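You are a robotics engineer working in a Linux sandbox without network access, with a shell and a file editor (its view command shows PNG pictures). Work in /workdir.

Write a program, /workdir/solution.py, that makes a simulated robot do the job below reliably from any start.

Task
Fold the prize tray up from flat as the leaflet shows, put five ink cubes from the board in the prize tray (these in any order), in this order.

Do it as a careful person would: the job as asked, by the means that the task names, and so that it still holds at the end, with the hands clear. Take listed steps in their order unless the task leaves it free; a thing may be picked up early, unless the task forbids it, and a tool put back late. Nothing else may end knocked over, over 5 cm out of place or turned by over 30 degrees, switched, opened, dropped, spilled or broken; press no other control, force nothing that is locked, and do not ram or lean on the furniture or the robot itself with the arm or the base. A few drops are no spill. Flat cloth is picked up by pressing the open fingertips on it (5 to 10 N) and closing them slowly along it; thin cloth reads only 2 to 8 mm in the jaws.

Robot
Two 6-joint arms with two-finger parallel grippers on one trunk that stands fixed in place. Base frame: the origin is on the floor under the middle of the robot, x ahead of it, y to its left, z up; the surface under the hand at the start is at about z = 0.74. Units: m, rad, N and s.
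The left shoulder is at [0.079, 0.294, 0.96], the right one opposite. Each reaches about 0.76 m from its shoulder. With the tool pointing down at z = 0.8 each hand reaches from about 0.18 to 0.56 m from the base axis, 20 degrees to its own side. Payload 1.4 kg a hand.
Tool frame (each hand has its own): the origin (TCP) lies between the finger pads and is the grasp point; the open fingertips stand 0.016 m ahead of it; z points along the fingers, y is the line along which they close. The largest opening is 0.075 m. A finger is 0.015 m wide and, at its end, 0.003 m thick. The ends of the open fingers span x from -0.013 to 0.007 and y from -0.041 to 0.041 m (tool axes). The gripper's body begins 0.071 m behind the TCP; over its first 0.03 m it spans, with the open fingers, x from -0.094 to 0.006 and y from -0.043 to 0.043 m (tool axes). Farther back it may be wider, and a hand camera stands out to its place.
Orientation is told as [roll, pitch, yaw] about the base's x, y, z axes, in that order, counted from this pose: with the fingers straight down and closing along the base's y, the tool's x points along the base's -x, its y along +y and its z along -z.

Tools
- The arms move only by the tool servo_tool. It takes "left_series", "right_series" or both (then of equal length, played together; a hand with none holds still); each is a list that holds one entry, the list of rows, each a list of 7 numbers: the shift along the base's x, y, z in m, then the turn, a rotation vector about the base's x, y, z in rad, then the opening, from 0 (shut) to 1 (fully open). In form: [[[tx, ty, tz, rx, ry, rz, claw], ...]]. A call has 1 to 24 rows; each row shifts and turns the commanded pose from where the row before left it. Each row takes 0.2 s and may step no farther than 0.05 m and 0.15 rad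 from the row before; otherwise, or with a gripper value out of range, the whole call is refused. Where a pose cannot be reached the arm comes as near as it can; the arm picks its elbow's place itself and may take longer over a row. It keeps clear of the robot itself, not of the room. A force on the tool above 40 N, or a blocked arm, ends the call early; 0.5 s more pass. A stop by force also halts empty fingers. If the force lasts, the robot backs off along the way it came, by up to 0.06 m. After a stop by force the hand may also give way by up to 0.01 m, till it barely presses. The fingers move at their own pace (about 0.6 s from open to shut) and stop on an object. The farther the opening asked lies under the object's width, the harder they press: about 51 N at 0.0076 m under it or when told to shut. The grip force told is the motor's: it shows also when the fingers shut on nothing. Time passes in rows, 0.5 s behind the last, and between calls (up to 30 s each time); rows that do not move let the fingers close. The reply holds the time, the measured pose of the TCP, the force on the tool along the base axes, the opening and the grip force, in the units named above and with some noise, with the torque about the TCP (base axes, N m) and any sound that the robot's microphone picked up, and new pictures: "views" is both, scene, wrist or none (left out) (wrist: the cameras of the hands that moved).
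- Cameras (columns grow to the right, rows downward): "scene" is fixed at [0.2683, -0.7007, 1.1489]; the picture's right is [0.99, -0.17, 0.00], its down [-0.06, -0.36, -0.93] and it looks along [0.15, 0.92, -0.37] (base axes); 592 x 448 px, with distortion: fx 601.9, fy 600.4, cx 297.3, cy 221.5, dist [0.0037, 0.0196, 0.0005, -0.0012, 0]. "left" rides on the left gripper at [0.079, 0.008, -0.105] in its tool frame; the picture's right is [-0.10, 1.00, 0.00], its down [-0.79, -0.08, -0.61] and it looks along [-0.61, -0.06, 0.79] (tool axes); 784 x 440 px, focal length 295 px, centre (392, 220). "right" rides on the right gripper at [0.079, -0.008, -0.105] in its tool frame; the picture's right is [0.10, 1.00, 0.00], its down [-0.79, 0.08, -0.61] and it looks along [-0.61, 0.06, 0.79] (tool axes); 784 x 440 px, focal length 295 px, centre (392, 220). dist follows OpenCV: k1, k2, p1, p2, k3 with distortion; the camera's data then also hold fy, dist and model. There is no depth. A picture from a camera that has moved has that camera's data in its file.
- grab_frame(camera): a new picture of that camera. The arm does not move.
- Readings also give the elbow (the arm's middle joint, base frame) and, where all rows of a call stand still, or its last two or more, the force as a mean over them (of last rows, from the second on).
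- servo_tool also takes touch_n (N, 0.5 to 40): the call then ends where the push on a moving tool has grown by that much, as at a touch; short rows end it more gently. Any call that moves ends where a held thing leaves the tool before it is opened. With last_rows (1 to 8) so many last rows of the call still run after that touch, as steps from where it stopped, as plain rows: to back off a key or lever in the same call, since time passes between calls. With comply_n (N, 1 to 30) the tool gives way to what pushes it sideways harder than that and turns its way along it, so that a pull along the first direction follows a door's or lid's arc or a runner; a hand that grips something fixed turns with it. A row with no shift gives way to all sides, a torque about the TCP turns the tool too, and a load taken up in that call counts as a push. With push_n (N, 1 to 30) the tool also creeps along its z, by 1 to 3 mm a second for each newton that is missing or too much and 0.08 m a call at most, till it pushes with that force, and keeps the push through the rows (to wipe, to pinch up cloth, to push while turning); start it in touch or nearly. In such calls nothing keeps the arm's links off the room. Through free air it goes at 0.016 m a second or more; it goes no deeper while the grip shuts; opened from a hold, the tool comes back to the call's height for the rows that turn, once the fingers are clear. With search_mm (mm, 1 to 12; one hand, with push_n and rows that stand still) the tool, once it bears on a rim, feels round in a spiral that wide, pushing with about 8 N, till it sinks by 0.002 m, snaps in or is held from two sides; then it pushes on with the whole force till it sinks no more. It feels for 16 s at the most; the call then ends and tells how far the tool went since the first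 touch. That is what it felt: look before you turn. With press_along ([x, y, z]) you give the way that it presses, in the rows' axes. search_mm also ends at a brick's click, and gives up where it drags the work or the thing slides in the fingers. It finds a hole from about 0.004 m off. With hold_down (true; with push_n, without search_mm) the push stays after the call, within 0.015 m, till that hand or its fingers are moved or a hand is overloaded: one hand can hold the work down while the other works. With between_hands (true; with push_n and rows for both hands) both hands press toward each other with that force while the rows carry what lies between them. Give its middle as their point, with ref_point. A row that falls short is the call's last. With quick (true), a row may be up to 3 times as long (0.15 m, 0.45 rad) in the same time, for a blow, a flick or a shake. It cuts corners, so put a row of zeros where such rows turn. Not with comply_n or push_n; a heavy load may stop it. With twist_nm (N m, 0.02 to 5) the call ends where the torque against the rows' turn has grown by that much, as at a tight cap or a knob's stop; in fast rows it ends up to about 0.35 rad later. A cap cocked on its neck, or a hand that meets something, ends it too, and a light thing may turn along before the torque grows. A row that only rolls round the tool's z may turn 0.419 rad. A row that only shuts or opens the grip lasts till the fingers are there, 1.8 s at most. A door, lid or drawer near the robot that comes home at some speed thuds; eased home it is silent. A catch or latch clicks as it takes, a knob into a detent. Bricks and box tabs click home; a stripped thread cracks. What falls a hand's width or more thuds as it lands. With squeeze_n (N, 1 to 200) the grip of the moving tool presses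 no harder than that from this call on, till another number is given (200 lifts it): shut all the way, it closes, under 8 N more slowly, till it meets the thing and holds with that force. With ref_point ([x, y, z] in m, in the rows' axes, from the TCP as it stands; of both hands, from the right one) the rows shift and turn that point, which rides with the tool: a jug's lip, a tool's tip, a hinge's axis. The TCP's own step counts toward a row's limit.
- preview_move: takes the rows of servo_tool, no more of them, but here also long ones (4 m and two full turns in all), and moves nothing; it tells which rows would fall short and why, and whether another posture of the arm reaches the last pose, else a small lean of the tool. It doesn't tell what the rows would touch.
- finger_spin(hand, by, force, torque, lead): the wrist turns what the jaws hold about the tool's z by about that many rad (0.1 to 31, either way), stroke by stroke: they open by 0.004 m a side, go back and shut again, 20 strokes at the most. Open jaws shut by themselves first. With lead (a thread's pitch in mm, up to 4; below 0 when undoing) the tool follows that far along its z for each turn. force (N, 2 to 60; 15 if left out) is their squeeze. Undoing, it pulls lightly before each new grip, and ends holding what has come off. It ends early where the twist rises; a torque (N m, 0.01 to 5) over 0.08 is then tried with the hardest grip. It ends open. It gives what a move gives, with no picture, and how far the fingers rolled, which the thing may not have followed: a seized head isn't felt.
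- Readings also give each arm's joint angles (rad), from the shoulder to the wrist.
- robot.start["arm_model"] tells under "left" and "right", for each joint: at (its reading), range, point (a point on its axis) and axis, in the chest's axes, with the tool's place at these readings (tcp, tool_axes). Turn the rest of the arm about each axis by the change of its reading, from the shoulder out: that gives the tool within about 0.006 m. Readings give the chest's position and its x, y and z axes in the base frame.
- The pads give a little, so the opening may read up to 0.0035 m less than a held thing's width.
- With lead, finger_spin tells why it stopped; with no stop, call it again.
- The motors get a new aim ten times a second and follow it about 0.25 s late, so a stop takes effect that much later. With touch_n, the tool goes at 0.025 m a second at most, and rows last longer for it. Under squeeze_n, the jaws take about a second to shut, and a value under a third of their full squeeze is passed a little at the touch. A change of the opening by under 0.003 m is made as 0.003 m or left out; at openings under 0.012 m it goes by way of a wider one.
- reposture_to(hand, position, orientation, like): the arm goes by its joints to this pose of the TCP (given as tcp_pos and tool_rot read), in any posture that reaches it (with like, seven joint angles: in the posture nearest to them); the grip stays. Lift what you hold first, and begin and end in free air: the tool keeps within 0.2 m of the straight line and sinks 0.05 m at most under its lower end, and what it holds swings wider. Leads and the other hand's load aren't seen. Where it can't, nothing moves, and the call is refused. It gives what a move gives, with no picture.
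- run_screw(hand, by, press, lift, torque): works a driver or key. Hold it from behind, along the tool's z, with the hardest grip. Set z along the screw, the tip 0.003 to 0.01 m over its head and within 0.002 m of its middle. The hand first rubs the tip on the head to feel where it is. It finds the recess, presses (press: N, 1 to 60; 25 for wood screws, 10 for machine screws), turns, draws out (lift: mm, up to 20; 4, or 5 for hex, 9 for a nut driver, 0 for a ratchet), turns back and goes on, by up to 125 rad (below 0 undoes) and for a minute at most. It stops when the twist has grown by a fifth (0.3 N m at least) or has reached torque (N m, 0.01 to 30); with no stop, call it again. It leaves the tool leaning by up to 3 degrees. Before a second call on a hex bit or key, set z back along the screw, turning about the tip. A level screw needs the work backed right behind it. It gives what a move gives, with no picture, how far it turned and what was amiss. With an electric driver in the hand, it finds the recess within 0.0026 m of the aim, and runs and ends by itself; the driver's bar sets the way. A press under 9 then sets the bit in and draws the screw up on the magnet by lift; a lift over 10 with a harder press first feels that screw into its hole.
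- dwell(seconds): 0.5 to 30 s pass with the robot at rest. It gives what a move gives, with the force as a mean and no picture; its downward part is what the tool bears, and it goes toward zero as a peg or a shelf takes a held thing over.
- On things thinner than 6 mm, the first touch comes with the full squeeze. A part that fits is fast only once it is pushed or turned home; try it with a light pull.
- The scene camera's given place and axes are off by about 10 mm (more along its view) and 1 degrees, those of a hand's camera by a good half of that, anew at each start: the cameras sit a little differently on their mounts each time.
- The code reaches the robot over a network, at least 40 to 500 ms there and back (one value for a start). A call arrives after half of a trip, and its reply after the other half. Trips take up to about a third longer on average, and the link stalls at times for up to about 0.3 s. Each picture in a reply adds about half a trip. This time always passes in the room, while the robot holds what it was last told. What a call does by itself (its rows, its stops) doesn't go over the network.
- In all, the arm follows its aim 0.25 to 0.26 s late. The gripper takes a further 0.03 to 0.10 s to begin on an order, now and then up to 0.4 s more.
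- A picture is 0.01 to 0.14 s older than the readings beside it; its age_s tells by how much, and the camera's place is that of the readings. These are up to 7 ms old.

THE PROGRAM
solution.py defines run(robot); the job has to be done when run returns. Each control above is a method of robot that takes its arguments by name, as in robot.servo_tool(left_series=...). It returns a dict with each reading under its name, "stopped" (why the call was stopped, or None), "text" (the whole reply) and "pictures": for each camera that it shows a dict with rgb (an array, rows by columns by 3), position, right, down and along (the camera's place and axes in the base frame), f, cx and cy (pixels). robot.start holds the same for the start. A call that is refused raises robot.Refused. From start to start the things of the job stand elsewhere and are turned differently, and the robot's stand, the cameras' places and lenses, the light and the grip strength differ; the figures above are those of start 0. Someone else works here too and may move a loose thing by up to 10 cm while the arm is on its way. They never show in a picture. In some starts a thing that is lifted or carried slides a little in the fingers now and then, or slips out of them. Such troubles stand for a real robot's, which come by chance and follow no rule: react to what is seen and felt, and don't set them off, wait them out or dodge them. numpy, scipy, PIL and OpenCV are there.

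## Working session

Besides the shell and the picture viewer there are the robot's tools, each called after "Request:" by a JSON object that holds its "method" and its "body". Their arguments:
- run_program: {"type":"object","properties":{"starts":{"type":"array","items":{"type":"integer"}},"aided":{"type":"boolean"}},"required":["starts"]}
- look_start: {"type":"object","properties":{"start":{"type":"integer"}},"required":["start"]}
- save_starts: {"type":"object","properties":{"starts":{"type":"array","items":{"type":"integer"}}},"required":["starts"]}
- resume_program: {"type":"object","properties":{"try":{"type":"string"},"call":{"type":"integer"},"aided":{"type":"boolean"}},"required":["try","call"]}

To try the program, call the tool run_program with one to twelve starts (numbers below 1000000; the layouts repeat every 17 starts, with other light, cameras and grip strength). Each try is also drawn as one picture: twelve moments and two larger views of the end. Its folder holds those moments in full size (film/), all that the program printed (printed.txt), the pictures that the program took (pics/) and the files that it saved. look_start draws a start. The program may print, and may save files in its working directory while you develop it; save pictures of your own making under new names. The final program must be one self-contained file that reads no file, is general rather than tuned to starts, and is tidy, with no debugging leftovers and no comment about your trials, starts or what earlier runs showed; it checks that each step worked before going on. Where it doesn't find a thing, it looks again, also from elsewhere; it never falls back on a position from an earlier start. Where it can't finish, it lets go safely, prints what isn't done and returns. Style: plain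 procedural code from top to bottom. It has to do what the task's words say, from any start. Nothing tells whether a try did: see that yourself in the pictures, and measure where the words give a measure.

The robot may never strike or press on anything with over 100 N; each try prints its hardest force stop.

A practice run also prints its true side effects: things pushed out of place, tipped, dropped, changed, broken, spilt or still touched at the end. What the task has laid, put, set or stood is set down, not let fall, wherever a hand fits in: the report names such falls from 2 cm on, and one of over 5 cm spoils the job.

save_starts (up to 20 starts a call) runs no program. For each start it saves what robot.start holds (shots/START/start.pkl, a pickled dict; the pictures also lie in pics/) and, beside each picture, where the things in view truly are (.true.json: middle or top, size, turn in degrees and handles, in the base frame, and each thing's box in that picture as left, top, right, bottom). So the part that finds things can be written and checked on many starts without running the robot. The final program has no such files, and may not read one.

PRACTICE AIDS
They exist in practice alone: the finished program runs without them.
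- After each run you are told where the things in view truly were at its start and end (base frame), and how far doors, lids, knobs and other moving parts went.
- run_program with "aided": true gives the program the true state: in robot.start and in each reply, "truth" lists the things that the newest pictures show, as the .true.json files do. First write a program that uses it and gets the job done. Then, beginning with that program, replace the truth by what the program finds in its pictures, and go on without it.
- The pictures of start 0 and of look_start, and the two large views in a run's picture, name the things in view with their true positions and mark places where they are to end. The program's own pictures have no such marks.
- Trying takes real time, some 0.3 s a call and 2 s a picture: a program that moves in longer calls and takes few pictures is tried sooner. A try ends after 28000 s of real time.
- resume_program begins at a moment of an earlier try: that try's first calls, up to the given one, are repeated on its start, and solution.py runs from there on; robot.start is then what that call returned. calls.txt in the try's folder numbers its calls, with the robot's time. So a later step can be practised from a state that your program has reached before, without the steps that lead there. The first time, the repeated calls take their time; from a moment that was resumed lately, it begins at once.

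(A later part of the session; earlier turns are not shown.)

```bash
cd /workdir && wc -l a_base.py b_arm.py c_see.py d_fold.py e_cubes.py dev.py x7.py && cat a_base.py b_arm.py x7.py dev.py
```

```text
  105 a_base.py
  211 b_arm.py
  394 c_see.py
  471 d_fold.py
  244 e_cubes.py
   55 dev.py
   11 x7.py
 1491 total
"""Fold the prize tray up from its flat blank, then put the five ink cubes from the board into it.

Lengths are in metres and angles in degrees, joint angles and rotation vectors in radians. Each hand is
commanded in a frame that lies on the table (origin 'c', axes 'T'). The tray is such a frame: x runs
across it, y along it; 'side' (-1, 1) picks a long wall and 'end' (-1, 1) an end wall.
"""
import collections
import itertools

import cv2
import numpy as np
from scipy.spatial.transform import Rotation

X, Y, UP = np.eye(3)
TABLE = dict(c=np.array([0.0, 0.0, 0.74]), T=np.eye(3))

# The blank.
CARD = 0.0018
WALL_HINGE, WALL = 0.0633, 0.044
EAR_HINGE = 0.0934
END_HINGE, OUTER, TOP, INNER = 0.0958, 0.0441, 0.0048, 0.0428
QUARTER = np.array([[58, 187.5], [61, 140], [64.5, 140], [65.3, 149], [69, 153.3], [90, 153.3], [103.3, 128],
                    [105.7, 94.5], [107.2, 94.5]]) / 1000
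OUTLINE = np.vstack([QUARTER, QUARTER[::-1] * [1, -1], QUARTER * [-1, -1], QUARTER[::-1] * [-1, 1]])
BOX = np.array([[1, 1], [1, -1], [-1, -1], [-1, 1]]) * [0.0655, 0.097]

# The ink cubes.
CUBES, CUBE, CUBE_HEIGHT, LABEL, BOARD = 5, 0.032, 0.02, 0.0253, 0.01

# The hands, in their tool frames.
TCP, TIP = np.zeros(3), np.array([0.0, 0.0, 0.016])
OPEN = 0.074
DOWN = np.diag([-1.0, 1.0, -1.0])
FINGER = np.array([[-45, 0, -39.5], [-7.35, 0, 16], [6, 0, 16], [6, 2.5, 16], [6, 7.07, -10.6], [8.7, 18.3, -45]]) / 1000


# ---------------------------------------------------------------- geometry

def sin(angle):
    return np.sin(np.radians(angle))


def cos(angle):
    return np.cos(np.radians(angle))


def rotation(vector):
    return Rotation.from_rotvec(vector).as_matrix()


def rotation_vector(R):
    return Rotation.from_matrix(R).as_rotvec()


def about(axis, radians):
    K = np.array([[0, -axis[2], axis[1]], [axis[2], 0, -axis[0]], [-axis[1], axis[0], 0]])
    return np.eye(3) + np.sin(radians) * K + (1 - np.cos(radians)) * K @ K


def yawed(angle):
    return about(UP, np.radians(angle))


def heading(direction):
    return np.degrees(np.arctan2(direction[1], direction[0]))


def leaning(direction, angle):
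    """The turn that swings an upright tool's fingertips toward a level direction."""
    return about(np.cross(direction, UP), np.radians(angle))


def facing(direction):
    """Axes of an upright tool whose camera looks toward a level direction."""
    return yawed(heading(direction)) @ DOWN


def nearest_rotation(M):
    U, _, V = np.linalg.svd(M)
    return U @ V


def points_along(corners, step, trim=0.0):
    """Evenly spread points on a chain of lines, and the direction of the line at each."""
    points, directions = [], []
    for a, b in zip(corners[:-1], corners[1:]):
        length = np.linalg.norm(b - a)
        n = max(1, int((length - 2 * trim) / step))
        for i in range(n):
            points.append(a + (b - a) / length * (trim + (i + 0.5) / n * (length - 2 * trim)))
            directions.append((b - a) / length)
    return np.array(points), np.array(directions)


def solve(misfit, x, mean, spread, scale):
    """Robust least squares with a Gaussian prior. Gives the fit, its misfits and its covariance."""
    for _ in range(3):
        r = misfit(x)
        J = np.stack([(misfit(x + step) - r) / 1e-3 for step in np.diag(spread) * 1e-3], 1)
        w = 1 / (1 + (r / scale) ** 2)
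        H = J.T @ (J * w[:, None]) + np.eye(len(x))
        x = x - spread * np.linalg.solve(H, J.T @ (w * r) + (x - mean) / spread)
    return x, misfit(x), np.linalg.inv(H) * np.outer(spread, spread)


# ---------------------------------------------------------------- the arms

JOINTS = [0, 1, 3, 4, 5, 6]
STIFFNESS = np.array([80.0, 80.0, 80.0, 25.0, 10.0, 10.0])
STICTION = np.radians([0.25, 0.65, 0.45, 0.28, 0.42, 0.38])
# What the readings miss: joint offsets, shift and tilt of the arm's foot, shift of the tool, sag under gravity.
ERROR_MEAN = np.radians(np.r_[np.zeros(10), -1.2, np.zeros(3), 0.05, 0.12, 0.6, 0.8])
ERROR_SPREAD = np.r_[np.radians([3, 1.5, 1.5, 4, 3, 5]), 0.01, 0.01, 0.02, np.radians([0.7, 0.7]), [0.001] * 3,
                     np.radians([0.05, 0.08, 0.2, 0.3])]


def make_hand(robot, name):
    model = robot.start['arm_model'][name]
    axes = np.array(model['axis'])[JOINTS]
    chest = np.array(robot.start['chest position'])
    hand = dict(robot=robot, name=name, sign=1 if name == 'left' else -1, frame=TABLE,
                q0=np.array(model['at'])[JOINTS], limits=np.array(model['range'])[JOINTS],
                points=np.array(model['point'])[JOINTS] + chest, axes=axes / np.linalg.norm(axes, axis=1)[:, None],
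                tcp=np.array(model['tcp']) + chest, tool=nearest_rotation(np.array(model['tool_axes']).T),
                errors=ERROR_MEAN.copy(), clicks=0, parked=False)
    hand['limits'][2, 0] = 0.3  # keep the elbow a little bent
    take_readings(hand, robot.start)
    forget_command(hand)
    hand['mount'] = find_mount(hand, robot.start['pictures'][name])
    return hand


def chain(hand, q):
    """Place and axes of the tool as the robot reads them, with a point on each joint's axis and that axis."""
    R, shift = np.eye(3), np.zeros(3)
    points, axes = np.zeros((6, 3)), np.zeros((6, 3))
    for i in range(6):
        points[i], axes[i] = R @ hand['points'][i] + shift, R @ hand['axes'][i]
        R = R @ about(hand['axes'][i], q[i] - hand['q0'][i])
        shift = points[i] - R @ hand['points'][i]
    return R @ hand['tcp'] + shift, R @ hand['tool'], points, axes


def gravity_torques(hand, q):
    p, _, points, axes = chain(hand, q)
    centres = np.array([(points[1] + points[2]) / 2, (points[2] + points[3]) / 2, points[4], (points[5] + p) / 2])
    weights = 9.8 * np.array([1.4, 1.0, 0.7, 0.7])
    levers = [weights[k:] @ (centres[k:] - points[k + 1]) for k in range(4)]
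    return np.array([lever[0] * axis[1] - lever[1] * axis[0] for lever, axis in zip(levers, axes[1:])])


def true_chain(hand, q, errors=None, frame=None):
    """The same as chain, with the arm's errors made up for, in the hand's frame."""
    errors = hand['errors'] if errors is None else errors
    frame = frame or hand['frame']
    p, R, points, axes = chain(hand, q + errors[:6] + np.r_[0, errors[14:] * gravity_torques(hand, q), 0])
    turn = frame['T'].T @ about(X, errors[9]) @ about(Y, errors[10])
    foot = hand['points'][0]
    origin = (foot + errors[6:9] - frame['c']) @ frame['T']
    return origin + turn @ (p + R @ errors[11:14] - foot), turn @ R, origin + (points - foot) @ turn.T, axes @ turn.T


def inverse(hand, forward, p, R, q):
    """Joint angles near q that bring the tool to a pose, and by how much they miss it."""
    for _ in range(30):
        p1, R1, points, axes = forward(hand, q)
        miss = np.r_[p - p1, 0.3 * rotation_vector(R @ R1.T)]
        if np.linalg.norm(miss) < 5e-5:
            break
        J = np.vstack([np.cross(axes, p1 - points).T, 0.3 * axes.T])
        step = np.linalg.solve(J.T @ J + 5e-5 * np.eye(6), J.T @ miss)
        q = q + step * min(1, 0.4 / np.abs(step).max())
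    return q, np.linalg.norm(miss)


def margin(hand, p, R, at=TIP):
    """How far the joints stay from their limits when the tool's point 'at' is at p; below zero if out of reach."""
    q, miss = inverse(hand, true_chain, p - R @ at, R, hand['q0'])
    return -1.0 if miss > 1e-3 else min((q - hand['limits'][:, 0]).min(), (hand['limits'][:, 1] - q).min())


def take_readings(hand, reply):
    name = hand['name']
    R = Rotation.from_euler('xyz', reply[name + '_tool_rot']).as_matrix() @ DOWN
    q = np.array(reply[name + '_joint angles'])[JOINTS]
    hand['q'] = inverse(hand, chain, np.array(reply[name + '_tcp_pos']), R, q)[0]
    hand['width'] = reply[name + '_width']
    hand['reply'] = reply
    hand['clicks'] += sum(line.count('click') for line in reply.get('text', '').split('\n') if line.startswith('heard'))


def forget_command(hand):
    hand.update(aim=hand['q'].copy(), slack=np.zeros(6), load=np.zeros(6), push=np.zeros(3), opening=hand['width'])


def pose(hand, at=TIP):
    p, R = true_chain(hand, hand['q'])[:2]
    return p + R @ at, R


def plan_rows(hand, way, at, step, turn, mode):
    """Rows that lead the tool's point 'at' along a way, leading the soft joints by their friction and the wanted force.

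    A stage of the way is (place, axes, opening, force); what is None or left out stays as it was.
    Mode 'free' starts from where the arm is; 'follow' does too, but keeps up the load that it bears there.
    """
    q, slack, opening, push = hand['aim'], hand['slack'], hand['opening'], hand['push']
    before, bias = q + slack + hand['load'], np.zeros(6)
    if mode == 'free':
        q, push, before = hand['q'], np.zeros(3), hand['q'] + slack
    if mode == 'follow':
        q, push, bias = hand['q'], np.zeros(3), np.clip(before - hand['q'] - slack, -0.12, 0.12)
    low, high = hand['limits'].T
    p, R = true_chain(hand, q)[:2]
    p, last = p + R @ at, chain(hand, before)
    rows, states = [], []
    for stage in way:
        p1, R1, opening1, push1 = [old if new is None else new for old, new in zip((p, R, opening, push), (*stage, *[None] * 4))]
        spin = rotation_vector(R1 @ R.T)
        n = int(max(1, np.ceil(max(np.linalg.norm(p1 - p) / step, np.linalg.norm(spin) / turn, np.linalg.norm(push1 - push) / 3))))
        for k in np.arange(1, n + 1) / n:
            point, axes = p + k * (p1 - p), rotation(k * spin) @ R
            goal, miss = inverse(hand, true_chain, point - axes @ at, axes, q)
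            if miss > 0.01 or np.abs(goal - q).max() > 0.8 or (goal < low - 0.1).any() or (goal > high + 0.1).any():
                raise ValueError('the %s hand cannot reach a place that it needs' % hand['name'])
            goal = np.clip(goal, low + 0.012, high - 0.012)
            q, slack = goal, np.clip(slack + 8 * (goal - q), -STICTION, STICTION)
            width, force = opening + k * (opening1 - opening), push + k * (push1 - push)
            points, axes = true_chain(hand, q)[2:]
            load = np.cross(axes, point - points) @ force / STIFFNESS + bias
            now = chain(hand, np.clip(q + slack + load, low + 0.005, high - 0.005))
            shift, twist = now[0] - last[0], rotation_vector(now[1] @ last[1].T)
            parts = int(max(1, np.ceil(max(np.linalg.norm(shift) / 0.048, np.linalg.norm(twist) / 0.145))))
            rows += [[float(v) for v in (*shift / parts, *twist / parts, np.clip(width / 0.075, 0, 1))]] * parts
            states += [dict(aim=q, slack=slack, load=load, opening=width, push=force)] * parts
            last = now
        p, R, opening, push = p1, R1, opening1, push1
    return rows, states


def glide(hand, way, at=TIP, step=0.03, turn=0.1, mode=None, views=None, tag='', **options):
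    """Move along a way (see plan_rows). False if the robot stopped short."""
    rows, states = plan_rows(hand, way, at, step, turn, mode)
    hand['parked'] = False
    for first in range(0, len(rows), 24):
        last = min(first + 24, len(rows))
        if views and last == len(rows):
            options['views'] = views
        reply = hand['robot'].servo_tool(**{hand['name'] + '_series': [rows[first:last]]}, **options)
        take_readings(hand, reply)
        hand.update(states[last - 1])
        log(hand, reply, tag, at, states[-1]['aim'])  # DEV
        if reply['stopped'] or 'out of reach' in reply['text']:
            forget_command(hand)
            hand['opening'] = states[last - 1]['opening']
            return False
    return True


def place(hand, p, R, opening=None, at=TIP, tries=2, **options):
    """A short move in free air, corrected until the tool is there."""
    for _ in range(tries):
        if not glide(hand, [(p, R, opening)], at, mode='free', **options):
            return False
        p1, R1 = pose(hand, at)
        if np.linalg.norm(p1 - p) < 0.0015 and np.linalg.norm(rotation_vector(R1 @ R.T)) < 0.009:
            break
    return True


def travel(hand, p, R, opening=None, at=TIP, height=0.09, **options):
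    """Rise clear of the things, cross over by the joints and come down to a pose."""
    here, axes = pose(hand, at)
    low, high = hand['limits'].T
    ends = [np.clip(inverse(hand, true_chain, np.r_[point[:2], max(point[2], height)] - S @ at, S, seed)[0], low + 0.03, high - 0.03)
            for point, S, seed in ((here, axes, hand['q']), (p, R, hand['q0']))]
    n = int(np.abs(ends[1] - ends[0]).max() / 0.4) + 1
    poses = [true_chain(hand, q)[:2] for q in np.linspace(*ends, n + 1)]
    way = [(np.maximum(point + S @ at, [-1, -1, height - 0.005]), S, opening if i else None) for i, (point, S) in enumerate(poses)]
    return glide(hand, way[int(here[2] > height):] + [(p, R), ()], at, step=0.04, turn=0.14, mode='free', **options)


def within_reach(hand, p, R):
    """The place nearest to p, on the way to the middle of the hand's range, that the fingertips reach."""
    frame = hand['frame']
    middle = frame['T'].T @ (np.array([0.36, 0.2 * hand['sign'], TABLE['c'][2] + p[2]]) - frame['c'])
    for point in np.linspace(p, middle, 11):
        if (frame['c'] + frame['T'] @ point)[0] > 0.27 and margin(hand, point, R) > 0.08:
            return point
    return None


def upright_for(hand, p, direction):
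    """Of the two upright postures whose jaws close along a direction, the easier one to take."""
    now = pose(hand)[1]
    return max((facing(s * np.cross(UP, direction)) for s in (1, -1)),
               key=lambda R: min(0.6, margin(hand, p, R)) - 0.03 * np.linalg.norm(rotation_vector(R @ now.T)))


def let_go(hand, opening):
    """Take the load off where the hand has got to, then open the jaws."""
    glide(hand, [(*pose(hand), None, 0 * UP), ()])
    glide(hand, [(None, None, opening), (), ()], squeeze_n=200)


def withdraw(hand):
    """Let go of whatever is touched and rise clear of it."""
    let_go(hand, min(OPEN, hand['width'] + 0.025))
    p = pose(hand)[0]
    glide(hand, [(np.r_[p[:2], max(p[2], 0.1)],)], mode='free', tag='away')


def park(hand):
    frame, hand['frame'] = hand['frame'], TABLE
    hand['parked'] = travel(hand, np.array([0.3, 0.4 * hand['sign'], 0.18]), DOWN, OPEN, height=0.14, squeeze_n=200)
    hand['frame'] = frame
def run(robot):
    try:
        hands = L, R = make_hand(robot, 'left'), make_hand(robot, 'right')
        tray = survey(L, R)
        save_state('cal', L, R, tray)
        fold_tray(L, R, tray)
        DEV['cubes'] = True
        fill_tray(hands, tray)
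        for hand in hands: park(hand)
        say('DONE', DEV['n'])
    except Exception: crash()
import pickle, os, time
DEV = dict(n=0, truth=[], known={}, tray=None, t0=time.time(), pics=0)
def say(*a):
    open('out.txt', 'a').write(' '.join(str(np.round(x, 3)) if isinstance(x, (np.ndarray, float, np.floating)) else str(x) for x in a) + '\n')
def tr():
    T = {t['name']: t for t in DEV['truth']}
    s = ''
    if 'prize tray' in T: s += '%d,%d,%d ' % (*[round(1000 * v) for v in T['prize tray']['centre'][:2]], T['prize tray']['yaw']) + ('t%s ' % T['prize tray']['tilt'] if T['prize tray']['tilt'] else '')
    for k, t in sorted(DEV['known'].items()):
        if 'now' in t and abs(t['now']) > 2.5: s += ''.join(w[0] for w in k.split()[2:]) + (':%.0f ' if k in T else ':(%.0f) ') % t['now']
    if DEV.get('cubes'): s = s.split(' ')[0] + ' ' + ' '.join('%d,%d,%d' % (*[round(1000 * v) for v in t['centre'][:2]], 1000 * t['centre'][2] - 730) + ('t%s' % t['tilt'] if t['tilt'] else '') for t in DEV['truth'] if t['name'] == 'ink cube')
    return s
def log(hand, reply, tag, at, qgoal):
    DEV['n'] += 1
    if 'truth' in reply: DEV['truth'] = reply['truth']; DEV['known'].update({t['name']: t for t in reply['truth']})
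    if qgoal is None: return
    p, R = pose(hand, at); g, Rg = true_chain(hand, qgoal)[:2]; g = g + Rg @ at
    f = lambda v: ','.join('%.0f' % x for x in v)
    extra = [l for l in reply['text'].split('\n') if 'out of reach' in l or 'heard' in l]
    if tag or extra or reply['stopped']:
        say(DEV['n'], tag, hand['name'][0], 'at', f(p * 1000), 'e', f((p - g) * 1000), 'F', f(hand['frame']['T'].T @ reply[hand['name'] + '_wrist_force']), 'w%.1f' % (hand['width'] * 1000), 'H%.0f' % reply['right_wrist_force'][2] if hand['name'] == 'left' else '', ('STOP ' + reply['stopped'][:70]) if reply['stopped'] else '', *[e[:200] for e in extra], '|', tr())
def plain(t): return {k: v for k, v in t.items() if k not in ('robot', 'reply', 'frame')} if isinstance(t, dict) else t
def keep(hand, view):
    os.makedirs('k', exist_ok=True)
    cv2.imwrite('k/%04d.jpg' % DEV['n'], hand['reply']['pictures'][hand['name']]['rgb'][..., ::-1], [cv2.IMWRITE_JPEG_QUALITY, 97, cv2.IMWRITE_JPEG_SAMPLING_FACTOR, cv2.IMWRITE_JPEG_SAMPLING_FACTOR_444])
    pickle.dump(dict(hand=plain(hand), frame={k: v for k, v in hand['frame'].items() if k not in ('print', 'room')}, truth=hand['reply'].get('truth'), known=DEV['known'], focus=DEV.get('focus')), open('k/%04d.pkl' % DEV['n'], 'wb'))
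def save_state(name, *things):
    pickle.dump((DEV['n'], DEV['known'], [plain(t) for t in things]), open(name + '.pkl', 'wb')); say('STATE', name, 'call', DEV['n'], 'real %d' % (time.time() - DEV['t0']), 'cpu %d' % time.process_time())
def resume(robot, path, n=None):
    DEV['n'], DEV['known'], (L, R, tray) = pickle.load(open(path, 'rb'))
    DEV['n'] = n or DEV['n']
    DEV['truth'] = robot.start.get('truth', []); DEV['known'].update({t['name']: t for t in DEV['truth']})
    tray.setdefault('clicks', {-1: 0, 1: 0})
    for h in (L, R):
        h.update(robot=robot, frame=tray, parked=False); take_readings(h, robot.start); h['reply'] = dict(robot.start, pictures={})
        if n: forget_command(h)
    return L, R, tray
def crash():
    import traceback
    say('CRASH', traceback.format_exc()[-900:])
cv2.setNumThreads(1)
AIDED = False
def compare(tray, ends):
    K = DEV['known']
    if 'prize tray' not in K: return say(DEV['n'], '==', seen_text(tray))
    f = 1 if yawed(K['prize tray']['yaw'] - 90)[:, 1] @ tray['T'][:, 1] > 0 else -1
    a = lambda n: K.get('prize tray ' + n, {}).get('now', 0.0)
    S, N = {-f: 'back', f: 'front'}, {-f: 'left', f: 'right'}
    true = dict(wall={s: a(S[s] + ' wall') for s in S}, ear={(s, e): a('%s %s ear' % (N[e], S[s])) for s in S for e in N},
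                end={e: (a(N[e] + ' outer wall'), a(N[e] + ' wall top') + a(N[e] + ' inner wall')) for e in N})
    bad = [abs(true['wall'][s] - tray['wall'][s]) for s in S] + [abs(true['ear'][s, e] - tray['ear'][s, e]) for s in S for e in ends] + [abs(x - y) for e in ends for x, y in zip(true['end'][e], tray['end'][e])]
    say(DEV['n'], '==', tr(), *(['SEEN', seen_text(tray)] if max(bad) > 7 else []))
    if AIDED: tray.update(true)
def seen_text(tray):
    return 'w %d %d' % (tray['wall'][-1], tray['wall'][1]) + ''.join(' [%+d: e %d %d o %d c %d]' % (e, tray['ear'][-1, e], tray['ear'][1, e], *tray['end'][e]) for e in (-1, 1))
```

```bash
cd /workdir && cat c_see.py
```

```text
# ---------------------------------------------------------------- pictures

def project(view, points):
    """Pixels of points that are given in the view's frame."""
    local = (points - view['eye']) @ view['axes']
    return local[..., :2] / np.maximum(local[..., 2:], 1e-3) * view['f'] + view['centre']


def sample(image, pixels):
    """The image's values at the pixels; zero outside it."""
    grid = pixels.astype(np.float32).reshape(-1, pixels.shape[-2], 2)
    return cv2.remap(image, grid, None, cv2.INTER_LINEAR).reshape(pixels.shape[:-1] + image.shape[2:])


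def shifted(view, x):
    return dict(view, eye=view['eye'] + x[:3], axes=rotation(x[3:]) @ view['axes'])


def seen_from(view, c, T):
    """The view in the frame that has origin c and axes T in the view's present frame."""
    return dict(view, eye=T.T @ (view['eye'] - c), axes=T.T @ view['axes'])


def normals(view, points, directions):
    """Pixels of points on lines, and unit vectors across the lines' images."""
    pixels = project(view, points)
    along = project(view, points + directions * 1e-4) - pixels
    return pixels, along[..., ::-1] * [1, -1] / (np.linalg.norm(along, axis=-1, keepdims=True) + 1e-12)


def find_edges(image, pixels, across, reach):
    """Where, within reach across each pixel, the image rises most steeply, and by how much."""
    steps = np.arange(-reach - 2, reach + 2.01, 0.5)
    profile = sample(image, pixels[:, None] + steps[None, :, None] * across[:, None])
    rise, steps = profile[:, 4:] - profile[:, :-4], steps[2:-2]
    k = np.argmax(rise[:, 1:-1] * (1 - 0.3 * (steps[1:-1] / (reach + 1)) ** 2), 1) + 1
    a, b, c = (rise[np.arange(len(k)), k + i] for i in (-1, 0, 1))
    offset = steps[k] + 0.5 * np.clip(0.5 * (a - c) / np.minimum(a - 2 * b + c, -1e-6), -1, 1)
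    return pixels + offset[:, None] * across, b


def find_mount(hand, picture):
    """Place and axes of a hand's camera in the tool frame, from the outline of the fingers."""
    s = hand['sign']
    axes = np.array([[-0.0976 * s, 0.9952, 0], [-0.7871, -0.0772 * s, -0.612], [-0.609, -0.0597 * s, 0.7909]]).T
    view = dict(eye=np.array([0.079, 0.008 * s, -0.105]), axes=nearest_rotation(axes), f=picture['f'],
                centre=np.array([picture['cx'], picture['cy']]) - 0.5)
    points, directions = [], []
    for s in (-1, 1):
        corners = (FINGER + Y * hand['width'] / 2) * [1, s, 1]
        for a, b, n in zip(corners[:-1], corners[1:], (12, 3, 2, 6, 12)):
            trim = 0.2 if n < 7 else 0.05
            points += [a + (b - a) * (trim + (1 - 2 * trim) * (i + 0.5) / n) for i in range(n)]
            directions += [(b - a) * s] * n
    points, directions = np.array(points), np.array(directions)
    image = np.log(cv2.GaussianBlur(picture['rgb'].max(2).astype(np.float32), (0, 0), 0.7) + 15)
    x = np.zeros(6)
    for reach in (28, 15, 8, 5, 3, 2, 2):
        pixels, across = normals(shifted(view, x), points, directions)
        edges, rise = find_edges(image, pixels, across, reach)
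        x = solve(lambda x: 2 * ((project(shifted(view, x), points) - edges) * across).sum(1)[rise > 0.2],
                  x, np.zeros(6), np.array([0.0045] * 3 + [0.006] * 3), max(1, reach / 2))[0]
    return shifted(view, x)


def take_view(hand):
    """The picture in the hand's last reply, or else a new one, with the camera's pose in the hand's frame."""
    if hand['name'] not in hand['reply'].get('pictures', {}):
        hand['reply'] = hand['robot'].grab_frame(camera=hand['name'])
        log(hand, hand['reply'], '', TIP, None)  # DEV
    rgb = cv2.GaussianBlur(hand['reply']['pictures'][hand['name']]['rgb'].astype(np.float32), (0, 0), 0.7)
    clear = np.zeros(rgb.shape[:2], np.float32)
    clear[3:-3, 3:-3] = 1
    body = np.array([[x, y, z] for x in (-0.096, 0.012) for y in (-0.068, 0.068) for z in (-0.066, -0.075)])
    finger = np.vstack([FINGER, [[-0.096, 0, -0.07], [-0.05, 0.012, -0.04], [-0.096, 0.02, -0.07], [0.008, 0, -0.06], [0.01, 0.024, -0.06]]])
    for part in [body] + [(finger + Y * hand['width'] / 2) * [1, s, 1] for s in (-1, 1)]:
        hull = cv2.convexHull(project(hand['mount'], part).round().astype(np.int32))
        cv2.fillConvexPoly(clear, hull, 0)
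        cv2.polylines(clear, [hull], True, 0, 9)
    p, R = pose(hand, hand['mount']['eye'])
    red, green, blue = np.moveaxis(rgb, 2, 0)
    view = dict(hand['mount'], eye=p, axes=R @ hand['mount']['axes'], q=hand['q'].copy(), rgb=rgb, clear=clear,
                teal=(np.minimum(green, 1.1 * blue) - red) / (green + red + 20))
    keep(hand, view)  # DEV
    return view


def plane(xs, ys, z):
    """A level grid of points; rows go along x, columns along y."""
    return np.stack(np.broadcast_arrays(xs[:, None], ys[None, :], z), -1)


# ---------------------------------------------------------------- finding the blank, and learning the arms' errors from it

def search_outline(view, outline, reach, yaws, cell=0.004, height=0.0):
    """Best fit of a teal shape near the origin of the view's frame: share of it that is seen, centre, axes.

    Of a shape with a height only the rim counts, as things may stand in it.
    """
    half = int(np.linalg.norm(outline, axis=1).max() / cell) + 5
    steps = np.arange(-half - int(reach / cell), half + int(reach / cell) + 1) * cell
    pixels = project(view, np.array([plane(steps, steps, z) for z in (0.0, height)]))
    evidence = (np.where(sample(view['teal'], pixels) > 0.16, 1, -1) * sample(view['clear'], pixels)).min(0).astype(np.float32)
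    best, square = (-1, None, None), np.ones((9, 9), np.uint8)
    for yaw in yaws:
        shape = np.zeros((2 * half + 1,) * 2, np.uint8)
        corners = outline @ yawed(yaw)[:2, :2].T / cell + half
        cv2.fillPoly(shape, [(corners[:, ::-1] * 16).round().astype(np.int32)], 1, shift=4)
        kernel = 2 * shape.astype(np.float32) - cv2.dilate(shape, square) - (height > 0) * cv2.erode(shape, square)
        score = cv2.matchTemplate(evidence, kernel, cv2.TM_CCORR) / np.abs(kernel).sum()
        i, j = np.unravel_index(np.argmax(score), score.shape)
        if score[i, j] > best[0]:
            best = score[i, j], np.array([steps[i + half], steps[j + half], 0]), yawed(yaw)
    return best


def fit_blank(view):
    """The camera's pose over the flat blank, refined on its outline, with its covariance; None if too little fits."""
    corners = np.c_[np.vstack([OUTLINE, OUTLINE[:1]]), np.full(len(OUTLINE) + 1, 0.0015)]
    points, directions = points_along(corners[::-1], 0.004, 0.001)
    x = np.zeros(6)
    for reach in (14, 8, 5, 3, 2, 2):
        pixels, across = normals(shifted(view, x), points, directions)
        edges, rise = find_edges(view['teal'], pixels, across, reach)
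        inside, outside = (sample(view['teal'], edges + k * across) for k in (3, -3))
        good = (rise > 0.07) & (inside > 0.15) & (outside < 0.13) & (sample(view['clear'], edges) > 0.99)
        x, misfits, covariance = solve(lambda x: 2 * ((project(shifted(view, x), points) - edges) * across).sum(1)[good],
                                       x, np.zeros(6), np.array([0.03] * 3 + [0.1] * 3), max(1, reach / 2))
    if np.sum(np.abs(misfits) < 2) < 70:
        return None
    return dict(shifted(view, x), covariance=covariance + np.diag([0.0006] * 3 + [0.003] * 3) ** 2)


def learn_errors(hand, tray, views, tray_spread):
    """Fit the arm's errors and the blank's place to the camera poses that were seen. Gives the rms misfit."""
    weights = [np.linalg.inv(np.linalg.cholesky(view['covariance'])) for view in views]

    def frame(x):
        return dict(c=tray['c'] + [x[-3], x[-2], 0], T=about(UP, x[-1]) @ tray['T'])

    def misfit(x):
        poses = [true_chain(hand, view['q'], x[:-3], frame(x))[:2] for view in views]
        return np.concatenate([weight @ np.r_[p + R @ hand['mount']['eye'] - view['eye'],
                                              rotation_vector(R @ hand['mount']['axes'] @ view['axes'].T)]
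                               for (p, R), view, weight in zip(poses, views, weights)])

    x, misfits, _ = solve(misfit, np.r_[hand['errors'], 0, 0, 0], np.r_[ERROR_MEAN, 0, 0, 0],
                          np.r_[ERROR_SPREAD, np.array([1, 1, 5]) * tray_spread], 2.5)
    hand['errors'] = x[:-3]
    tray.update(frame(x))
    return np.sqrt(np.mean(misfits ** 2))


def find_blank(hand, tray):
    """Look for the flat blank, from where the hand is and then from elsewhere."""
    hand['frame'] = dict(TABLE, c=TABLE['c'] + 0.42 * X + 0.1 * Y)
    for spot in (None, (-0.02, 0.1), (0.03, 0.0), (-0.02, 0.25), (-0.06, -0.1), (-0.1, 0.1)):
        if spot:
            R = leaning(X, 10) @ DOWN
            travel(hand, within_reach(hand, np.r_[spot, 0.22], R), R, OPEN, views='wrist')
        share, c, T = search_outline(take_view(hand), OUTLINE, 0.4, range(-90, 90, 4))
        say('find', share, c, heading(T[:, 0]))  # DEV
        if share > 0.55:
            tray.update(c=hand['frame']['c'] + c, T=T)
            return True
    return False


def sight_blank(hand, tray, stands, tray_spread):
    """Look at the blank from several stands (x, y, height, yaw, pitch, roll). Gives the views, or none if they disagree."""
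    views, misfit = [], np.inf
    hand['errors'] = ERROR_MEAN.copy()
    for x, y, height, yaw, pitch, roll in stands:
        hand['frame'] = TABLE
        R = yawed(yaw) @ leaning(X, pitch) @ leaning(Y, roll) @ DOWN
        p = within_reach(hand, np.r_[tray['c'][:2] + [x, y], height], R)
        if p is None or not travel(hand, p, R, 0.0, views='wrist'):
            continue
        hand['frame'] = tray
        view = take_view(hand)
        view = fit_blank(seen_from(view, *search_outline(view, OUTLINE, 0.12, range(-21, 22, 3))[1:]))
        if view:
            views.append(view)
            misfit = learn_errors(hand, tray, views, tray_spread)
        say('sight', hand['name'], len(views), '%.2f' % misfit)  # DEV
    return views if len(views) >= 4 and misfit < 2 else []


def learn_print(tray, views):
    """Note the card's colour and the print on the tray's floor, by which the tray is followed from here on."""
    pixels = [project(view, plane(np.arange(-58, 59) / 1000, np.arange(-86, 87) / 1000, CARD)) for view in views]
    clear = np.array([sample(view['clear'], at) for view, at in zip(views, pixels)]) > 0.99
    teal = np.array([sample(view['teal'], at) for view, at in zip(views, pixels)])
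    tray['teal'] = np.median(teal[clear])
    tray['print'] = ((strokes(teal, 15) * clear).sum(0) / np.maximum(clear.sum(0), 1)).astype(np.float32)


def strokes(teal, size):
    """Thin pale lines on teal."""
    if teal.ndim > 2:
        return np.array([strokes(layer, size) for layer in teal])
    return cv2.morphologyEx(teal, cv2.MORPH_BLACKHAT, np.ones((size, size), np.uint8))


def learn_table(tray, views):
    """Map how far each place lies inside the free part of the table; below zero off it or under another thing."""
    grid = plane(np.arange(0.1, 0.8, 0.005), np.arange(-0.4, 0.7, 0.005), TABLE['c'][2])
    local = (grid - tray['c']) @ tray['T']
    beyond = np.array([[-cv2.pointPolygonTest(OUTLINE.astype(np.float32), (float(x), float(y)), True) for x, y, _ in row] for row in local])
    votes = np.zeros(beyond.shape)
    for view in views:
        pixels = project(view, local)
        seen = sample(view['clear'], pixels) > 0.99
        shade = np.log(sample(view['rgb'], pixels) + 10)
        shade -= np.median(shade[seen & (beyond > 0.005) & (beyond < 0.025)], 0)
        alike = (np.ptp(shade, axis=2) < 0.085) & (shade[..., 1] > -0.7) & (shade[..., 1] < 0.35)
        votes += seen * np.where(alike, 1, -1) / np.linalg.norm(local - view['eye'], axis=2) ** 2
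    free = cv2.morphologyEx(((votes > 0) | (beyond < 0.002)).astype(np.uint8), cv2.MORPH_CLOSE, np.ones((3, 3), np.uint8))
    labels = cv2.connectedComponents(cv2.morphologyEx(free, cv2.MORPH_OPEN, np.ones((9, 9), np.uint8)))[1]
    free = (labels == labels.flat[np.argmin(beyond)]).astype(np.uint8)
    tray['room'] = 0.005 * (cv2.distanceTransform(free, cv2.DIST_L2, 3) - cv2.distanceTransform(1 - free, cv2.DIST_L2, 3))


def room_at(tray, points):
    return sample(tray['room'], (points[..., 1::-1] - [-0.4, 0.1]) / 0.005)


def survey(left, right):
    """Find the flat blank and learn both arms' errors, the print and the free table from it."""
    tray = dict(wall={-1: 0, 1: 0}, ear={(side, end): 0 for side in (-1, 1) for end in (-1, 1)}, end={-1: (0, 0), 1: (0, 0)},
                clicks={-1: 0, 1: 0}, tries=0)
    park(right)
    for _ in range(3):
        if not find_blank(left, tray):
            continue
        views = sight_blank(left, tray, [(0, 0, 0.17, 0, -5, 0), (-0.03, 0, 0.07, 0, 10, 20), (-0.03, 0.02, 0.07, -30, 0, -25),
                                         (0, 0.06, 0.07, -90, 0, 0), (-0.02, 0.11, 0.06, -90, 25, 20), (0.02, -0.03, 0.07, -80, -15, -25),
                                         (-0.02, -0.04, 0.07, 60, 0, 0), (-0.06, 0, 0.15, -20, -10, 0)], 0.1)
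        park(left)
        if not views:
            continue
        learn_print(tray, views)
        learn_table(tray, views)
        views = sight_blank(right, tray, [(-0.04, -0.12, 0.12, 45, 10, 0), (-0.03, -0.09, 0.07, 90, 25, 0), (-0.06, -0.1, 0.07, 10, 10, 30),
                                          (-0.02, -0.11, 0.07, 70, 10, -20), (-0.04, -0.04, 0.07, 60, 30, 0), (-0.05, -0.2, 0.1, 0, 0, 0),
                                          (0, -0.22, 0.09, 90, 25, 15)], 1e-5)
        park(right)
        if views:
            left['frame'] = right['frame'] = tray
            return tray
    return None


# ---------------------------------------------------------------- following the tray and its flaps

def match_print(view, tray, cell, reach, yaws):
    """Best fit of the floor's print near the origin of the view's frame: likeness (0 to 1), shift, turn."""
    half, slack = int(0.105 / cell), int(reach / cell)
    steps = np.arange(-half - slack, half + slack + 1) * cell
    pixels = project(view, plane(steps, steps, CARD))
    clear = (sample(view['clear'], pixels) > 0.99).astype(np.float32)
    teal = sample(cv2.GaussianBlur(view['teal'], (0, 0), 500 * cell), pixels)
    seen = strokes(np.where(clear > 0, teal, 0).astype(np.float32), int(0.015 / cell) | 1) * clear
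    known = cv2.GaussianBlur(tray['print'], (0, 0), 400 * cell)
    grid = plane(steps[slack:-slack], steps[slack:-slack], 0.0)
    scores = []
    for yaw in yaws:
        at = (grid @ yawed(yaw))[..., 1::-1] * 1000 + [86, 58]
        inside = sample(np.ones_like(known), at)
        pattern = sample(known, at) - inside * known.mean()
        power = np.maximum(cv2.matchTemplate(seen ** 2, inside, cv2.TM_CCORR), 0.3 * np.sum(pattern ** 2))
        scores.append(cv2.matchTemplate(seen, pattern, cv2.TM_CCORR) / np.sqrt(power * np.sum(pattern ** 2)))
    scores = np.pad(scores, 1, mode='reflect')
    peak = np.array(np.unravel_index(np.argmax(scores[1:-1, 1:-1, 1:-1]), np.array(scores.shape) - 2)) + 1
    top = scores[tuple(peak)]
    low, high = (np.array([scores[tuple(peak + s * step)] for step in np.eye(3, dtype=int)]) for s in (-1, 1))
    k, i, j = peak - 1 + 0.5 * (low - high) / np.minimum(low - 2 * top + high, -1e-9)
    return top, np.array([i - slack, j - slack, 0]) * cell, yawed(np.interp(k, np.arange(len(yaws)), yaws))


def track(hand, tray, yaws=range(-40, 41, 4)):
    """Set the tray's place by the hand's picture. Gives the view in the tray's new frame, or None if it isn't found."""
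    view = take_view(hand)
    if is_closed(tray, -1) and is_closed(tray, 1):
        likeness, shift, turn = search_outline(view, BOX, 0.15, yaws, 0.003, WALL)
        _, more, further = search_outline(seen_from(view, shift, turn), BOX, 0.005, range(-3, 4), 0.001, WALL)
    else:
        _, shift, turn = match_print(view, tray, 0.003, 0.15, yaws)
        likeness, more, further = match_print(seen_from(view, shift, turn), tray, 0.001, 0.005, np.arange(-4, 4.1, 1))
    shift, turn = shift + turn @ more, turn @ further
    DEV['track'] = '%.2f %s %.1f' % (likeness, (shift[:2] * 1000).round(), heading(turn[:, 0]))  # DEV
    if likeness < 0.35:
        say('lost', DEV['n'], DEV['track'])  # DEV
        return None
    tray.update(c=tray['c'] + tray['T'] @ shift, T=tray['T'] @ turn)
    return dict(seen_from(view, shift, turn), moved=np.linalg.norm(shift) + 0.1 * np.linalg.norm(rotation_vector(turn)))


def wall_point(side, wall, up, along, ear=0.0):
    """A point of a long wall or its ear that lies so far from the wall's hinge and along it when flat."""
    beyond = np.maximum(0, np.abs(along) - EAR_HINGE)
    inward = beyond * sin(ear)
    return np.stack(np.broadcast_arrays(side * (WALL_HINGE + up * cos(wall) - inward * sin(wall)),
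                                        along - np.sign(along) * beyond * (1 - cos(ear)),
                                        CARD / 2 + up * sin(wall) + inward * cos(wall)), -1)


def end_point(end, outer, curl, across, length):
    """A point of an end flap that lies so far from its hinge when flat; curl is the bend from outer to inner wall."""
    angles = outer, outer + np.maximum(0, 0.72 * (curl - 50)), outer + curl
    parts = np.minimum(length, OUTER), np.clip(length - OUTER, 0, TOP), np.maximum(0, length - OUTER - TOP)
    return np.stack(np.broadcast_arrays(across, end * (END_HINGE + sum(part * cos(a) for part, a in zip(parts, angles))),
                                        CARD / 2 + sum(part * sin(a) for part, a in zip(parts, angles))), -1)


def evidence(views, tray, shape, edges, faces):
    """For each guess of a flap's shape: how many of its edge points show an edge, less its face points that aren't teal."""
    points, directions = (np.vstack(parts) for parts in zip(*(points_along(np.array(edge) / 1000, 0.005) for edge in edges)))
    on_edge, ahead, on_face = (shape(*flat.T) for flat in (points, points + 0.001 * directions, np.array(faces) / 1000))
    total = 0
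    for view in views:
        teal = np.clip(view['teal'] / tray['teal'], 0.2, 0.9)
        pixels, across = normals(view, on_edge, ahead - on_edge)
        step = np.abs(sample(teal, pixels + 1.5 * across) - sample(teal, pixels - 1.5 * across))
        total = total + np.sum((np.minimum(step / 0.35, 1) - 0.25) * sample(view['clear'], pixels), -1)
        pixels = project(view, on_face)
        total = total - np.sum((sample(teal, pixels) < 0.45) * sample(view['clear'], pixels), -1)
    return total


def measure_flaps(views, tray, ends):
    """Set the angles of the long walls, and of the ears and end flaps at the given ends."""
    for side in (-1, 1):
        angles = np.arange(-2, 112.0)
        score = evidence(views, tray, lambda up, along: wall_point(side, angles[:, None], up, along),
                         [[(44, -92), (44, 92)]], [(36, along) for along in range(-85, 86, 10)])
        for end in (-1, 1):
            score = score + evidence(views, tray, lambda up, along: wall_point(side, angles[:, None], up, end * along, tray['ear'][side, end]),
                                     [[(42.4, 96), (40, 128), (26.7, 153.3), (5, 153.3)]], [(30, 110), (28, 130), (15, 145)]) * (tray['ear'][side, end] < 8)
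        tray['wall'][side] = wall = angles[np.argmax(score)]
        for end in ends if wall > 60 else ():
            angles = np.arange(-6, 150.0)
            score = evidence(views, tray, lambda up, along: wall_point(side, wall, up, end * along, angles[:, None]),
                             [[(42.4, 96), (40, 128), (26.7, 153.3), (5, 153.3)]], [(30, 110), (28, 130), (15, 145)])
            tray['ear'][side, end] = angles[np.argmax(score)]
    for end in ends:
        outer, curl = (grid.reshape(-1, 1) for grid in np.meshgrid(np.arange(-2, 100.0, 2), np.arange(-4, 196.0, 2)))
        score = evidence(views, tray, lambda across, length: end_point(end, outer, curl, across, length),
                         [[(-64, 2), (-64, 44)], [(64, 2), (64, 44)], [(-61, 49), (-58, 91.7), (58, 91.7), (61, 49)]],
                         [(across, length) for across in (-50, -25, 0, 25, 50) for length in (20, 38, 56, 70, 85)])
        tray['end'][end] = outer[np.argmax(score), 0], curl[np.argmax(score), 0]


def find_again(hand, tray):
    """Look for the tray from higher up and from several sides."""
    for offset in (0 * X, 0.1 * Y, -0.1 * Y, 0.08 * X, -0.08 * X):
        hand['frame'] = TABLE
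        travel(hand, within_reach(hand, np.r_[tray['c'][:2], 0.2] + offset, DOWN), DOWN, views='wrist')
        hand['frame'] = tray
        if track(hand, tray, range(-180, 180, 4)):
            return
    raise ValueError('the tray is not to be seen')


def look(hand, tray, focus, out, ends=()):
    """Look down on a part of the tray from two stands, and measure the tray's place and its flaps."""
    views = []
    for _ in range(6):
        R = upright_for(hand, focus + 0.1 * UP, out)
        k = 1 - 2 * len(views)
        stand = within_reach(hand, focus + k * (0.045 * out + 0.02 * R[:, 0]) + 0.12 * UP, R)
        if stand is None:
            out = np.cross(UP, out)
            continue
        travel(hand, stand, R, OPEN, views='wrist', squeeze_n=200)
        DEV['focus'] = focus, out, ends, len(views)  # DEV
        view = track(hand, tray)
        DEV['focus'] = None  # DEV
        if not view:
            find_again(hand, tray)
        views = views + [view] if view and view['moved'] < 0.03 else []
        if len(views) == 2:
            measure_flaps(views, tray, ends)
            compare(tray, ends)  # DEV
            return
    raise ValueError('the tray does not come into clear view')


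def still_there(hand, tray):
    """Refine the tray's place from the picture that the hand took on arriving above it. False if it was moved."""
    view = track(hand, tray)
    return not view or view['moved'] < 0.012
```

```bash
cd /workdir && cat e_cubes.py
```

```text
# ---------------------------------------------------------------- the ink cubes
# A cube is a frame on the table: 'c' is the middle of its top face.

SLOTS = [np.array([x, y, CARD + CUBE_HEIGHT]) for y in (0.048, 0, -0.048) for x in (-0.024, 0.024)]
GRIP_DEPTH, CARRY_HEIGHT = 0.013, 0.075


def fit_label(view, c, T):
    """Refine a cube's pose on the edges of its label; None if they don't show."""
    corners = np.array([[1, 1, 0], [-1, 1, 0], [-1, -1, 0], [1, -1, 0], [1, 1, 0]]) * LABEL / 2
    points, directions = points_along(corners[::-1], 0.002, 0.002)
    image = view['rgb'].min(2)

    def label(x):
        return seen_from(view, c + x[:3], about(UP, x[3]) @ T)

    x = np.zeros(4)
    for reach in (4, 2, 2):
        pixels, across = normals(label(x), points, directions)
        edges, rise = find_edges(image, pixels, across, reach)
        good = (rise > 0.08 * sample(image, edges + across)) & (sample(view['clear'], edges) > 0.99)
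        x, misfits, _ = solve(lambda x: 3 * ((project(label(x), points) - edges) * across).sum(1)[good],
                              x, np.zeros(4), np.array([0.02, 0.02, 0.007, 0.2]), 1.5)
    return dict(c=c + x[:3], T=about(UP, x[3]) @ T) if np.sum(np.abs(misfits) < 2.5) > 0.55 * len(points) else None


def search_cubes(view, centre, reach):
    """The cubes that show around a place, by their coloured square labels in white rims."""
    cell = 0.001
    steps = np.arange(-reach, reach, cell)
    grid = plane(centre[0] + steps, centre[1] + steps, centre[2])
    pixels = project(view, grid)
    rgb = sample(view['rgb'], pixels) + 10
    red, green, blue = np.moveaxis(rgb, 2, 0)
    colour = (1 - rgb.min(2) / rgb.max(2)) * (sample(view['clear'], pixels) > 0.99)
    teal = (red < 0.75 * green) & (np.abs(blue - green) < 0.25 * green)
    offsets = plane(np.arange(-23, 24) * cell, np.arange(-23, 24) * cell, 0.0)
    yaws, scores = np.arange(-45, 45, 7.5), []
    for yaw in yaws:
        sides = []
        for k in range(4):
            out, along = np.moveaxis((offsets @ yawed(yaw + 90 * k))[..., :2], 2, 0)
            inner, rim = (np.maximum(0, 1 - np.abs(out - at) / 0.0013) * (np.abs(along) < 0.011) for at in (LABEL / 2 - 0.002, LABEL / 2 + 0.0017))
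            sides.append(cv2.filter2D(colour * ~teal, -1, inner / inner.sum()) - cv2.filter2D(colour, -1, rim / rim.sum()))
        scores.append(np.min(sides, 0))
    score, cubes = np.max(scores, 0), []
    for i, j in np.argwhere((score > 0.07) & (score == cv2.dilate(score, np.ones((31, 31), np.uint8)))):
        cube = fit_label(view, grid[i, j], yawed(yaws[np.argmax([layer[i, j] for layer in scores])]))
        if cube: cube['score'] = score[i, j]  # DEV
        cubes += [cube] if cube else []
    return cubes


def add_new(cubes, seen):
    for cube in seen:
        if all(np.linalg.norm((cube['c'] - other['c'])[:2]) > 0.027 for other in cubes):
            cubes.append(cube)


def lies_in(tray, point):
    """Whether a point that is given in the tray's frame lies between its walls."""
    return (np.abs(point[:2]) < BOX[0]).all()


def take_turn(hands, hand):
    """Get the other hand out of the way."""
    for other in hands:
        if other is not hand and not other['parked']:
            park(other)


def cubes_in_tray(hands, tray):
    """Look into the tray from several stands. Gives the cubes in it, in its frame."""
    hand = hands[int(tray['c'][1] < 0.08)]
    take_turn(hands, hand)
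    hand['frame'], cubes = tray, []
    for x, y in ((0.06, 0), (0.04, 0.05), (0.08, -0.05)):
        R = tray['T'].T @ DOWN
        travel(hand, within_reach(hand, tray['T'].T @ [x, y, 0.12], R), R, OPEN, views='wrist', squeeze_n=200)
        view = track(hand, tray)
        if not view:
            find_again(hand, tray)
            continue
        add_new(cubes, [cube for cube in search_cubes(view, SLOTS[0] * UP, 0.1) if lies_in(tray, cube['c'])])
        say('inside', DEV['track'], [(cube['c'] * 1000).round().tolist() for cube in cubes])  # DEV
        if len(cubes) == CUBES:
            break
    return cubes


def find_cubes(hands, tray, wanted):
    """Look the table over, stand by stand, until the wanted number of cubes outside the tray is known."""
    cubes = []
    stands = ((0.4, 0.14, 0), (0.5, 0.2, 12), (0.49, 0.04, 12), (0.31, 0.18, -15), (0.33, 0.03, -15), (0.42, 0.3, 0), (0.54, 0.12, 25))
    for hand, (x, y, pitch) in itertools.product(hands[::-1], stands):
        take_turn(hands, hand)
        hand['frame'], R = TABLE, leaning(X, pitch) @ DOWN
        stand = within_reach(hand, np.array([x, y * hand['sign'], 0.14]), R)
        if stand is None:
            continue
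        travel(hand, stand, R, OPEN, height=0.12, views='wrist', squeeze_n=200)
        seen = search_cubes(take_view(hand), np.r_[stand[:2] + [0.02, 0], BOARD + CUBE_HEIGHT], 0.18)
        add_new(cubes, [cube for cube in seen if not lies_in(tray, (TABLE['c'] + cube['c'] - tray['c']) @ tray['T'])])
        say(DEV['n'], 'cubes', [np.r_[cube['c'] * 1000, 100 * cube['score']].round().tolist() for cube in cubes])  # DEV
        if len(cubes) >= wanted:
            break
    return cubes


def ease(hand, frame, top, direction, lean):
    """How well a hand reaches a cube whose top is at a place, looking and leaning in a direction; below zero if not at all."""
    hand['frame'], R = frame, leaning(direction, lean) @ facing(direction)
    spare = margin(hand, top - GRIP_DEPTH * UP, R)
    if spare > 0:
        spare = min(spare, margin(hand, np.r_[top[:2], CARRY_HEIGHT], R))
    nearest = min((frame['c'] + frame['T'] @ (top + R @ point))[0] for point in (hand['mount']['eye'], [-0.094, 0, -0.1]))
    return min(spare - 0.06, 0.35) - 4 * max(0, 0.2 - nearest)


def plan_transfer(hands, tray, cubes, slot):
    """The easiest way to bring one of the cubes to a slot, or None."""
    plans = []
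    for hand, lean in itertools.product(hands, (0, 12, 22, 30)):
        picks = []
        for cube, k in itertools.product(cubes, range(4)):
            direction = yawed(90 * k) @ cube['T'][:, 0]
            fingers = [cube['c'] + s * 0.03 * np.cross(UP, direction) for s in (-1, 1)]
            crowded = any(np.linalg.norm(other['c'] - finger) < 0.029 for other in cubes if other is not cube for finger in fingers)
            picks.append((ease(hand, TABLE, cube['c'], direction, lean) - 0.2 * crowded, cube, direction))
        pick = max(picks, key=lambda option: option[0], default=(-1,))
        if pick[0] > 0:
            put = max((ease(hand, tray, slot, yawed(yaw + skew) @ X, lean) - 0.002 * abs(skew), yaw + skew)
                      for yaw in range(0, 360, 90) for skew in (0, -18, 18))
            plans.append(dict(ease=min(pick[0], put[0]) * (1 - lean / 60), hand=hand, lean=lean, cube=pick[1], to_pick=pick[2],
                              slot=slot, to_put=yawed(put[1]) @ X))
    return max((plan for plan in plans if plan['ease'] > 0), key=lambda plan: plan['ease'], default=None)


def plan_transfers(hands, tray, loose, inside):
    """Share the loose cubes out among the free slots, from the left, as far as the hands reach."""
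    plans = []
    for slot in sorted(SLOTS, key=lambda slot: -slot @ tray['T'][1]):
        if len(inside) + len(plans) < CUBES and all(np.abs(slot - cube['c'])[:2].max() > 0.038 for cube in inside):
            plan = plan_transfer(hands, tray, [cube for cube in loose if all(cube is not plan['cube'] for plan in plans)], slot)
            plans += [plan] if plan else []
    return plans


def holds_cube(hand):
    return 0.026 < hand['width'] < 0.038 and hand['reply'][hand['name'] + '_grip_force'] > 8


def pick_up(hand, cube, direction, lean):
    """Look at a cube from close by, grip it and lift it. False if it isn't there or isn't held."""
    hand['frame'] = TABLE
    for _ in range(3):
        R = leaning(direction, lean) @ facing(direction)
        travel(hand, cube['c'] + 0.045 * UP, R, 0.056, views='wrist', squeeze_n=200)
        seen = search_cubes(take_view(hand), cube['c'], 0.045)
        if not seen:
            return False
        before = cube['c']
        cube.update(min(seen, key=lambda other: np.linalg.norm(other['c'] - before)))
        direction = max((yawed(90 * k) @ cube['T'][:, 0] for k in range(4)), key=lambda axis: axis @ direction)
        say(DEV['n'], 'cube', cube['c'] * 1000, before * 1000, cube['score'])  # DEV
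        if np.linalg.norm((cube['c'] - before)[:2]) < 0.015:
            break
    R, grip = leaning(direction, lean) @ facing(direction), cube['c'] - GRIP_DEPTH * UP
    if place(hand, cube['c'] + 0.012 * UP, R) and place(hand, grip, R, step=0.012, tag='at cube') and pose(hand)[0][2] < grip[2] + 0.005:
        glide(hand, [(None, None, 0.0), (), ()], squeeze_n=35, tag='gripped')
    if not holds_cube(hand):
        glide(hand, [(None, None, 0.056), (), ()], squeeze_n=200)
    return glide(hand, [(np.r_[pose(hand)[0][:2], CARRY_HEIGHT], R)], mode='free', step=0.02, tag='lifted') and holds_cube(hand)


def set_down(hand, top, R):
    """Lower the held cube until it stands with its top at a place, and let it go. False if it meets something on the way."""
    grip = top - GRIP_DEPTH * UP
    if not (place(hand, grip + 0.045 * UP, R) and place(hand, grip + 0.006 * UP, R, step=0.012, tag='low')):
        return False
    stands = pose(hand)[0][2] < grip[2] + 0.014
    if stands:
        glide(hand, [(grip, None, None, -4 * UP), ()], step=0.005, tag='down')
        glide(hand, [(*pose(hand), None, -1 * UP), ()])
        glide(hand, [(None, None, 0.042), (), ()], tag='opened')
    glide(hand, [(np.r_[pose(hand)[0][:2], CARRY_HEIGHT], R, None, 0 * UP)], step=0.015, tag='risen')
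    return stands


def put_in(hand, tray, slot, direction, lean):
    """Carry the held cube over a slot, make sure of the tray's place and set the cube down there."""
    hand['frame'], R = tray, leaning(direction, lean) @ facing(direction)
    for _ in range(4):
        if ease(hand, tray, slot, direction, lean) < -0.04:
            break
        travel(hand, np.r_[slot[:2], CARRY_HEIGHT], R, height=CARRY_HEIGHT, views='wrist', tag='over')
        if not holds_cube(hand):
            break
        view = track(hand, tray)
        say('tray', DEV['track'])  # DEV
        if not view:
            find_again(hand, tray)
        elif view['moved'] < 0.012 and set_down(hand, slot, R):
            return True
    return False


def bring_nearer(hands, tray):
    """Slide the tray toward where both hands reach into it, as far as the table is free."""
    way = np.linspace(tray['c'], [0.37, 0.1, TABLE['c'][2]], 9)
    clear = room_at(tray, way[:, None] + np.c_[BOX, np.zeros(4)] @ tray['T'].T).min(1) > 0.005
    take_turn(hands, hands[0])
    hands[0]['frame'] = tray
    carry(hands[0], tray, way[np.flatnonzero(np.r_[True, clear[1:]])[-1]], 0)


def move_cube(hands, tray, plan):
    """Bring a cube to its slot. False if that went amiss; a cube that is still held then goes back to where it was."""
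    hand, cube, lean = plan['hand'], plan['cube'], plan['lean']
    say('plan', hand['name'], plan['ease'], lean, cube['c'], heading(plan['to_pick']), plan['slot'], heading(tray['T'] @ plan['to_put']))  # DEV
    take_turn(hands, hand)
    if pick_up(hand, cube, plan['to_pick'], lean) and put_in(hand, tray, plan['slot'], plan['to_put'], lean):
        return True
    if holds_cube(hand):
        hand['frame'], R = TABLE, leaning(plan['to_pick'], lean) @ facing(plan['to_pick'])
        travel(hand, np.r_[cube['c'][:2], CARRY_HEIGHT], R, height=CARRY_HEIGHT)
        set_down(hand, cube['c'], R)
    return False


def fill_tray(hands, tray):
    for attempt in range(10):
        inside = cubes_in_tray(hands, tray)
        if len(inside) >= CUBES:
            return
        loose = find_cubes(hands, tray, CUBES - len(inside))
        plans = plan_transfers(hands, tray, loose, inside)
        if len(plans) < min(len(loose), CUBES - len(inside)) and attempt % 2 == 0:
            bring_nearer(hands, tray)
            continue
        for plan in plans:
            if not move_cube(hands, tray, plan):
                break
    raise ValueError('only %d ink cubes are seen in the tray' % len(inside))
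```

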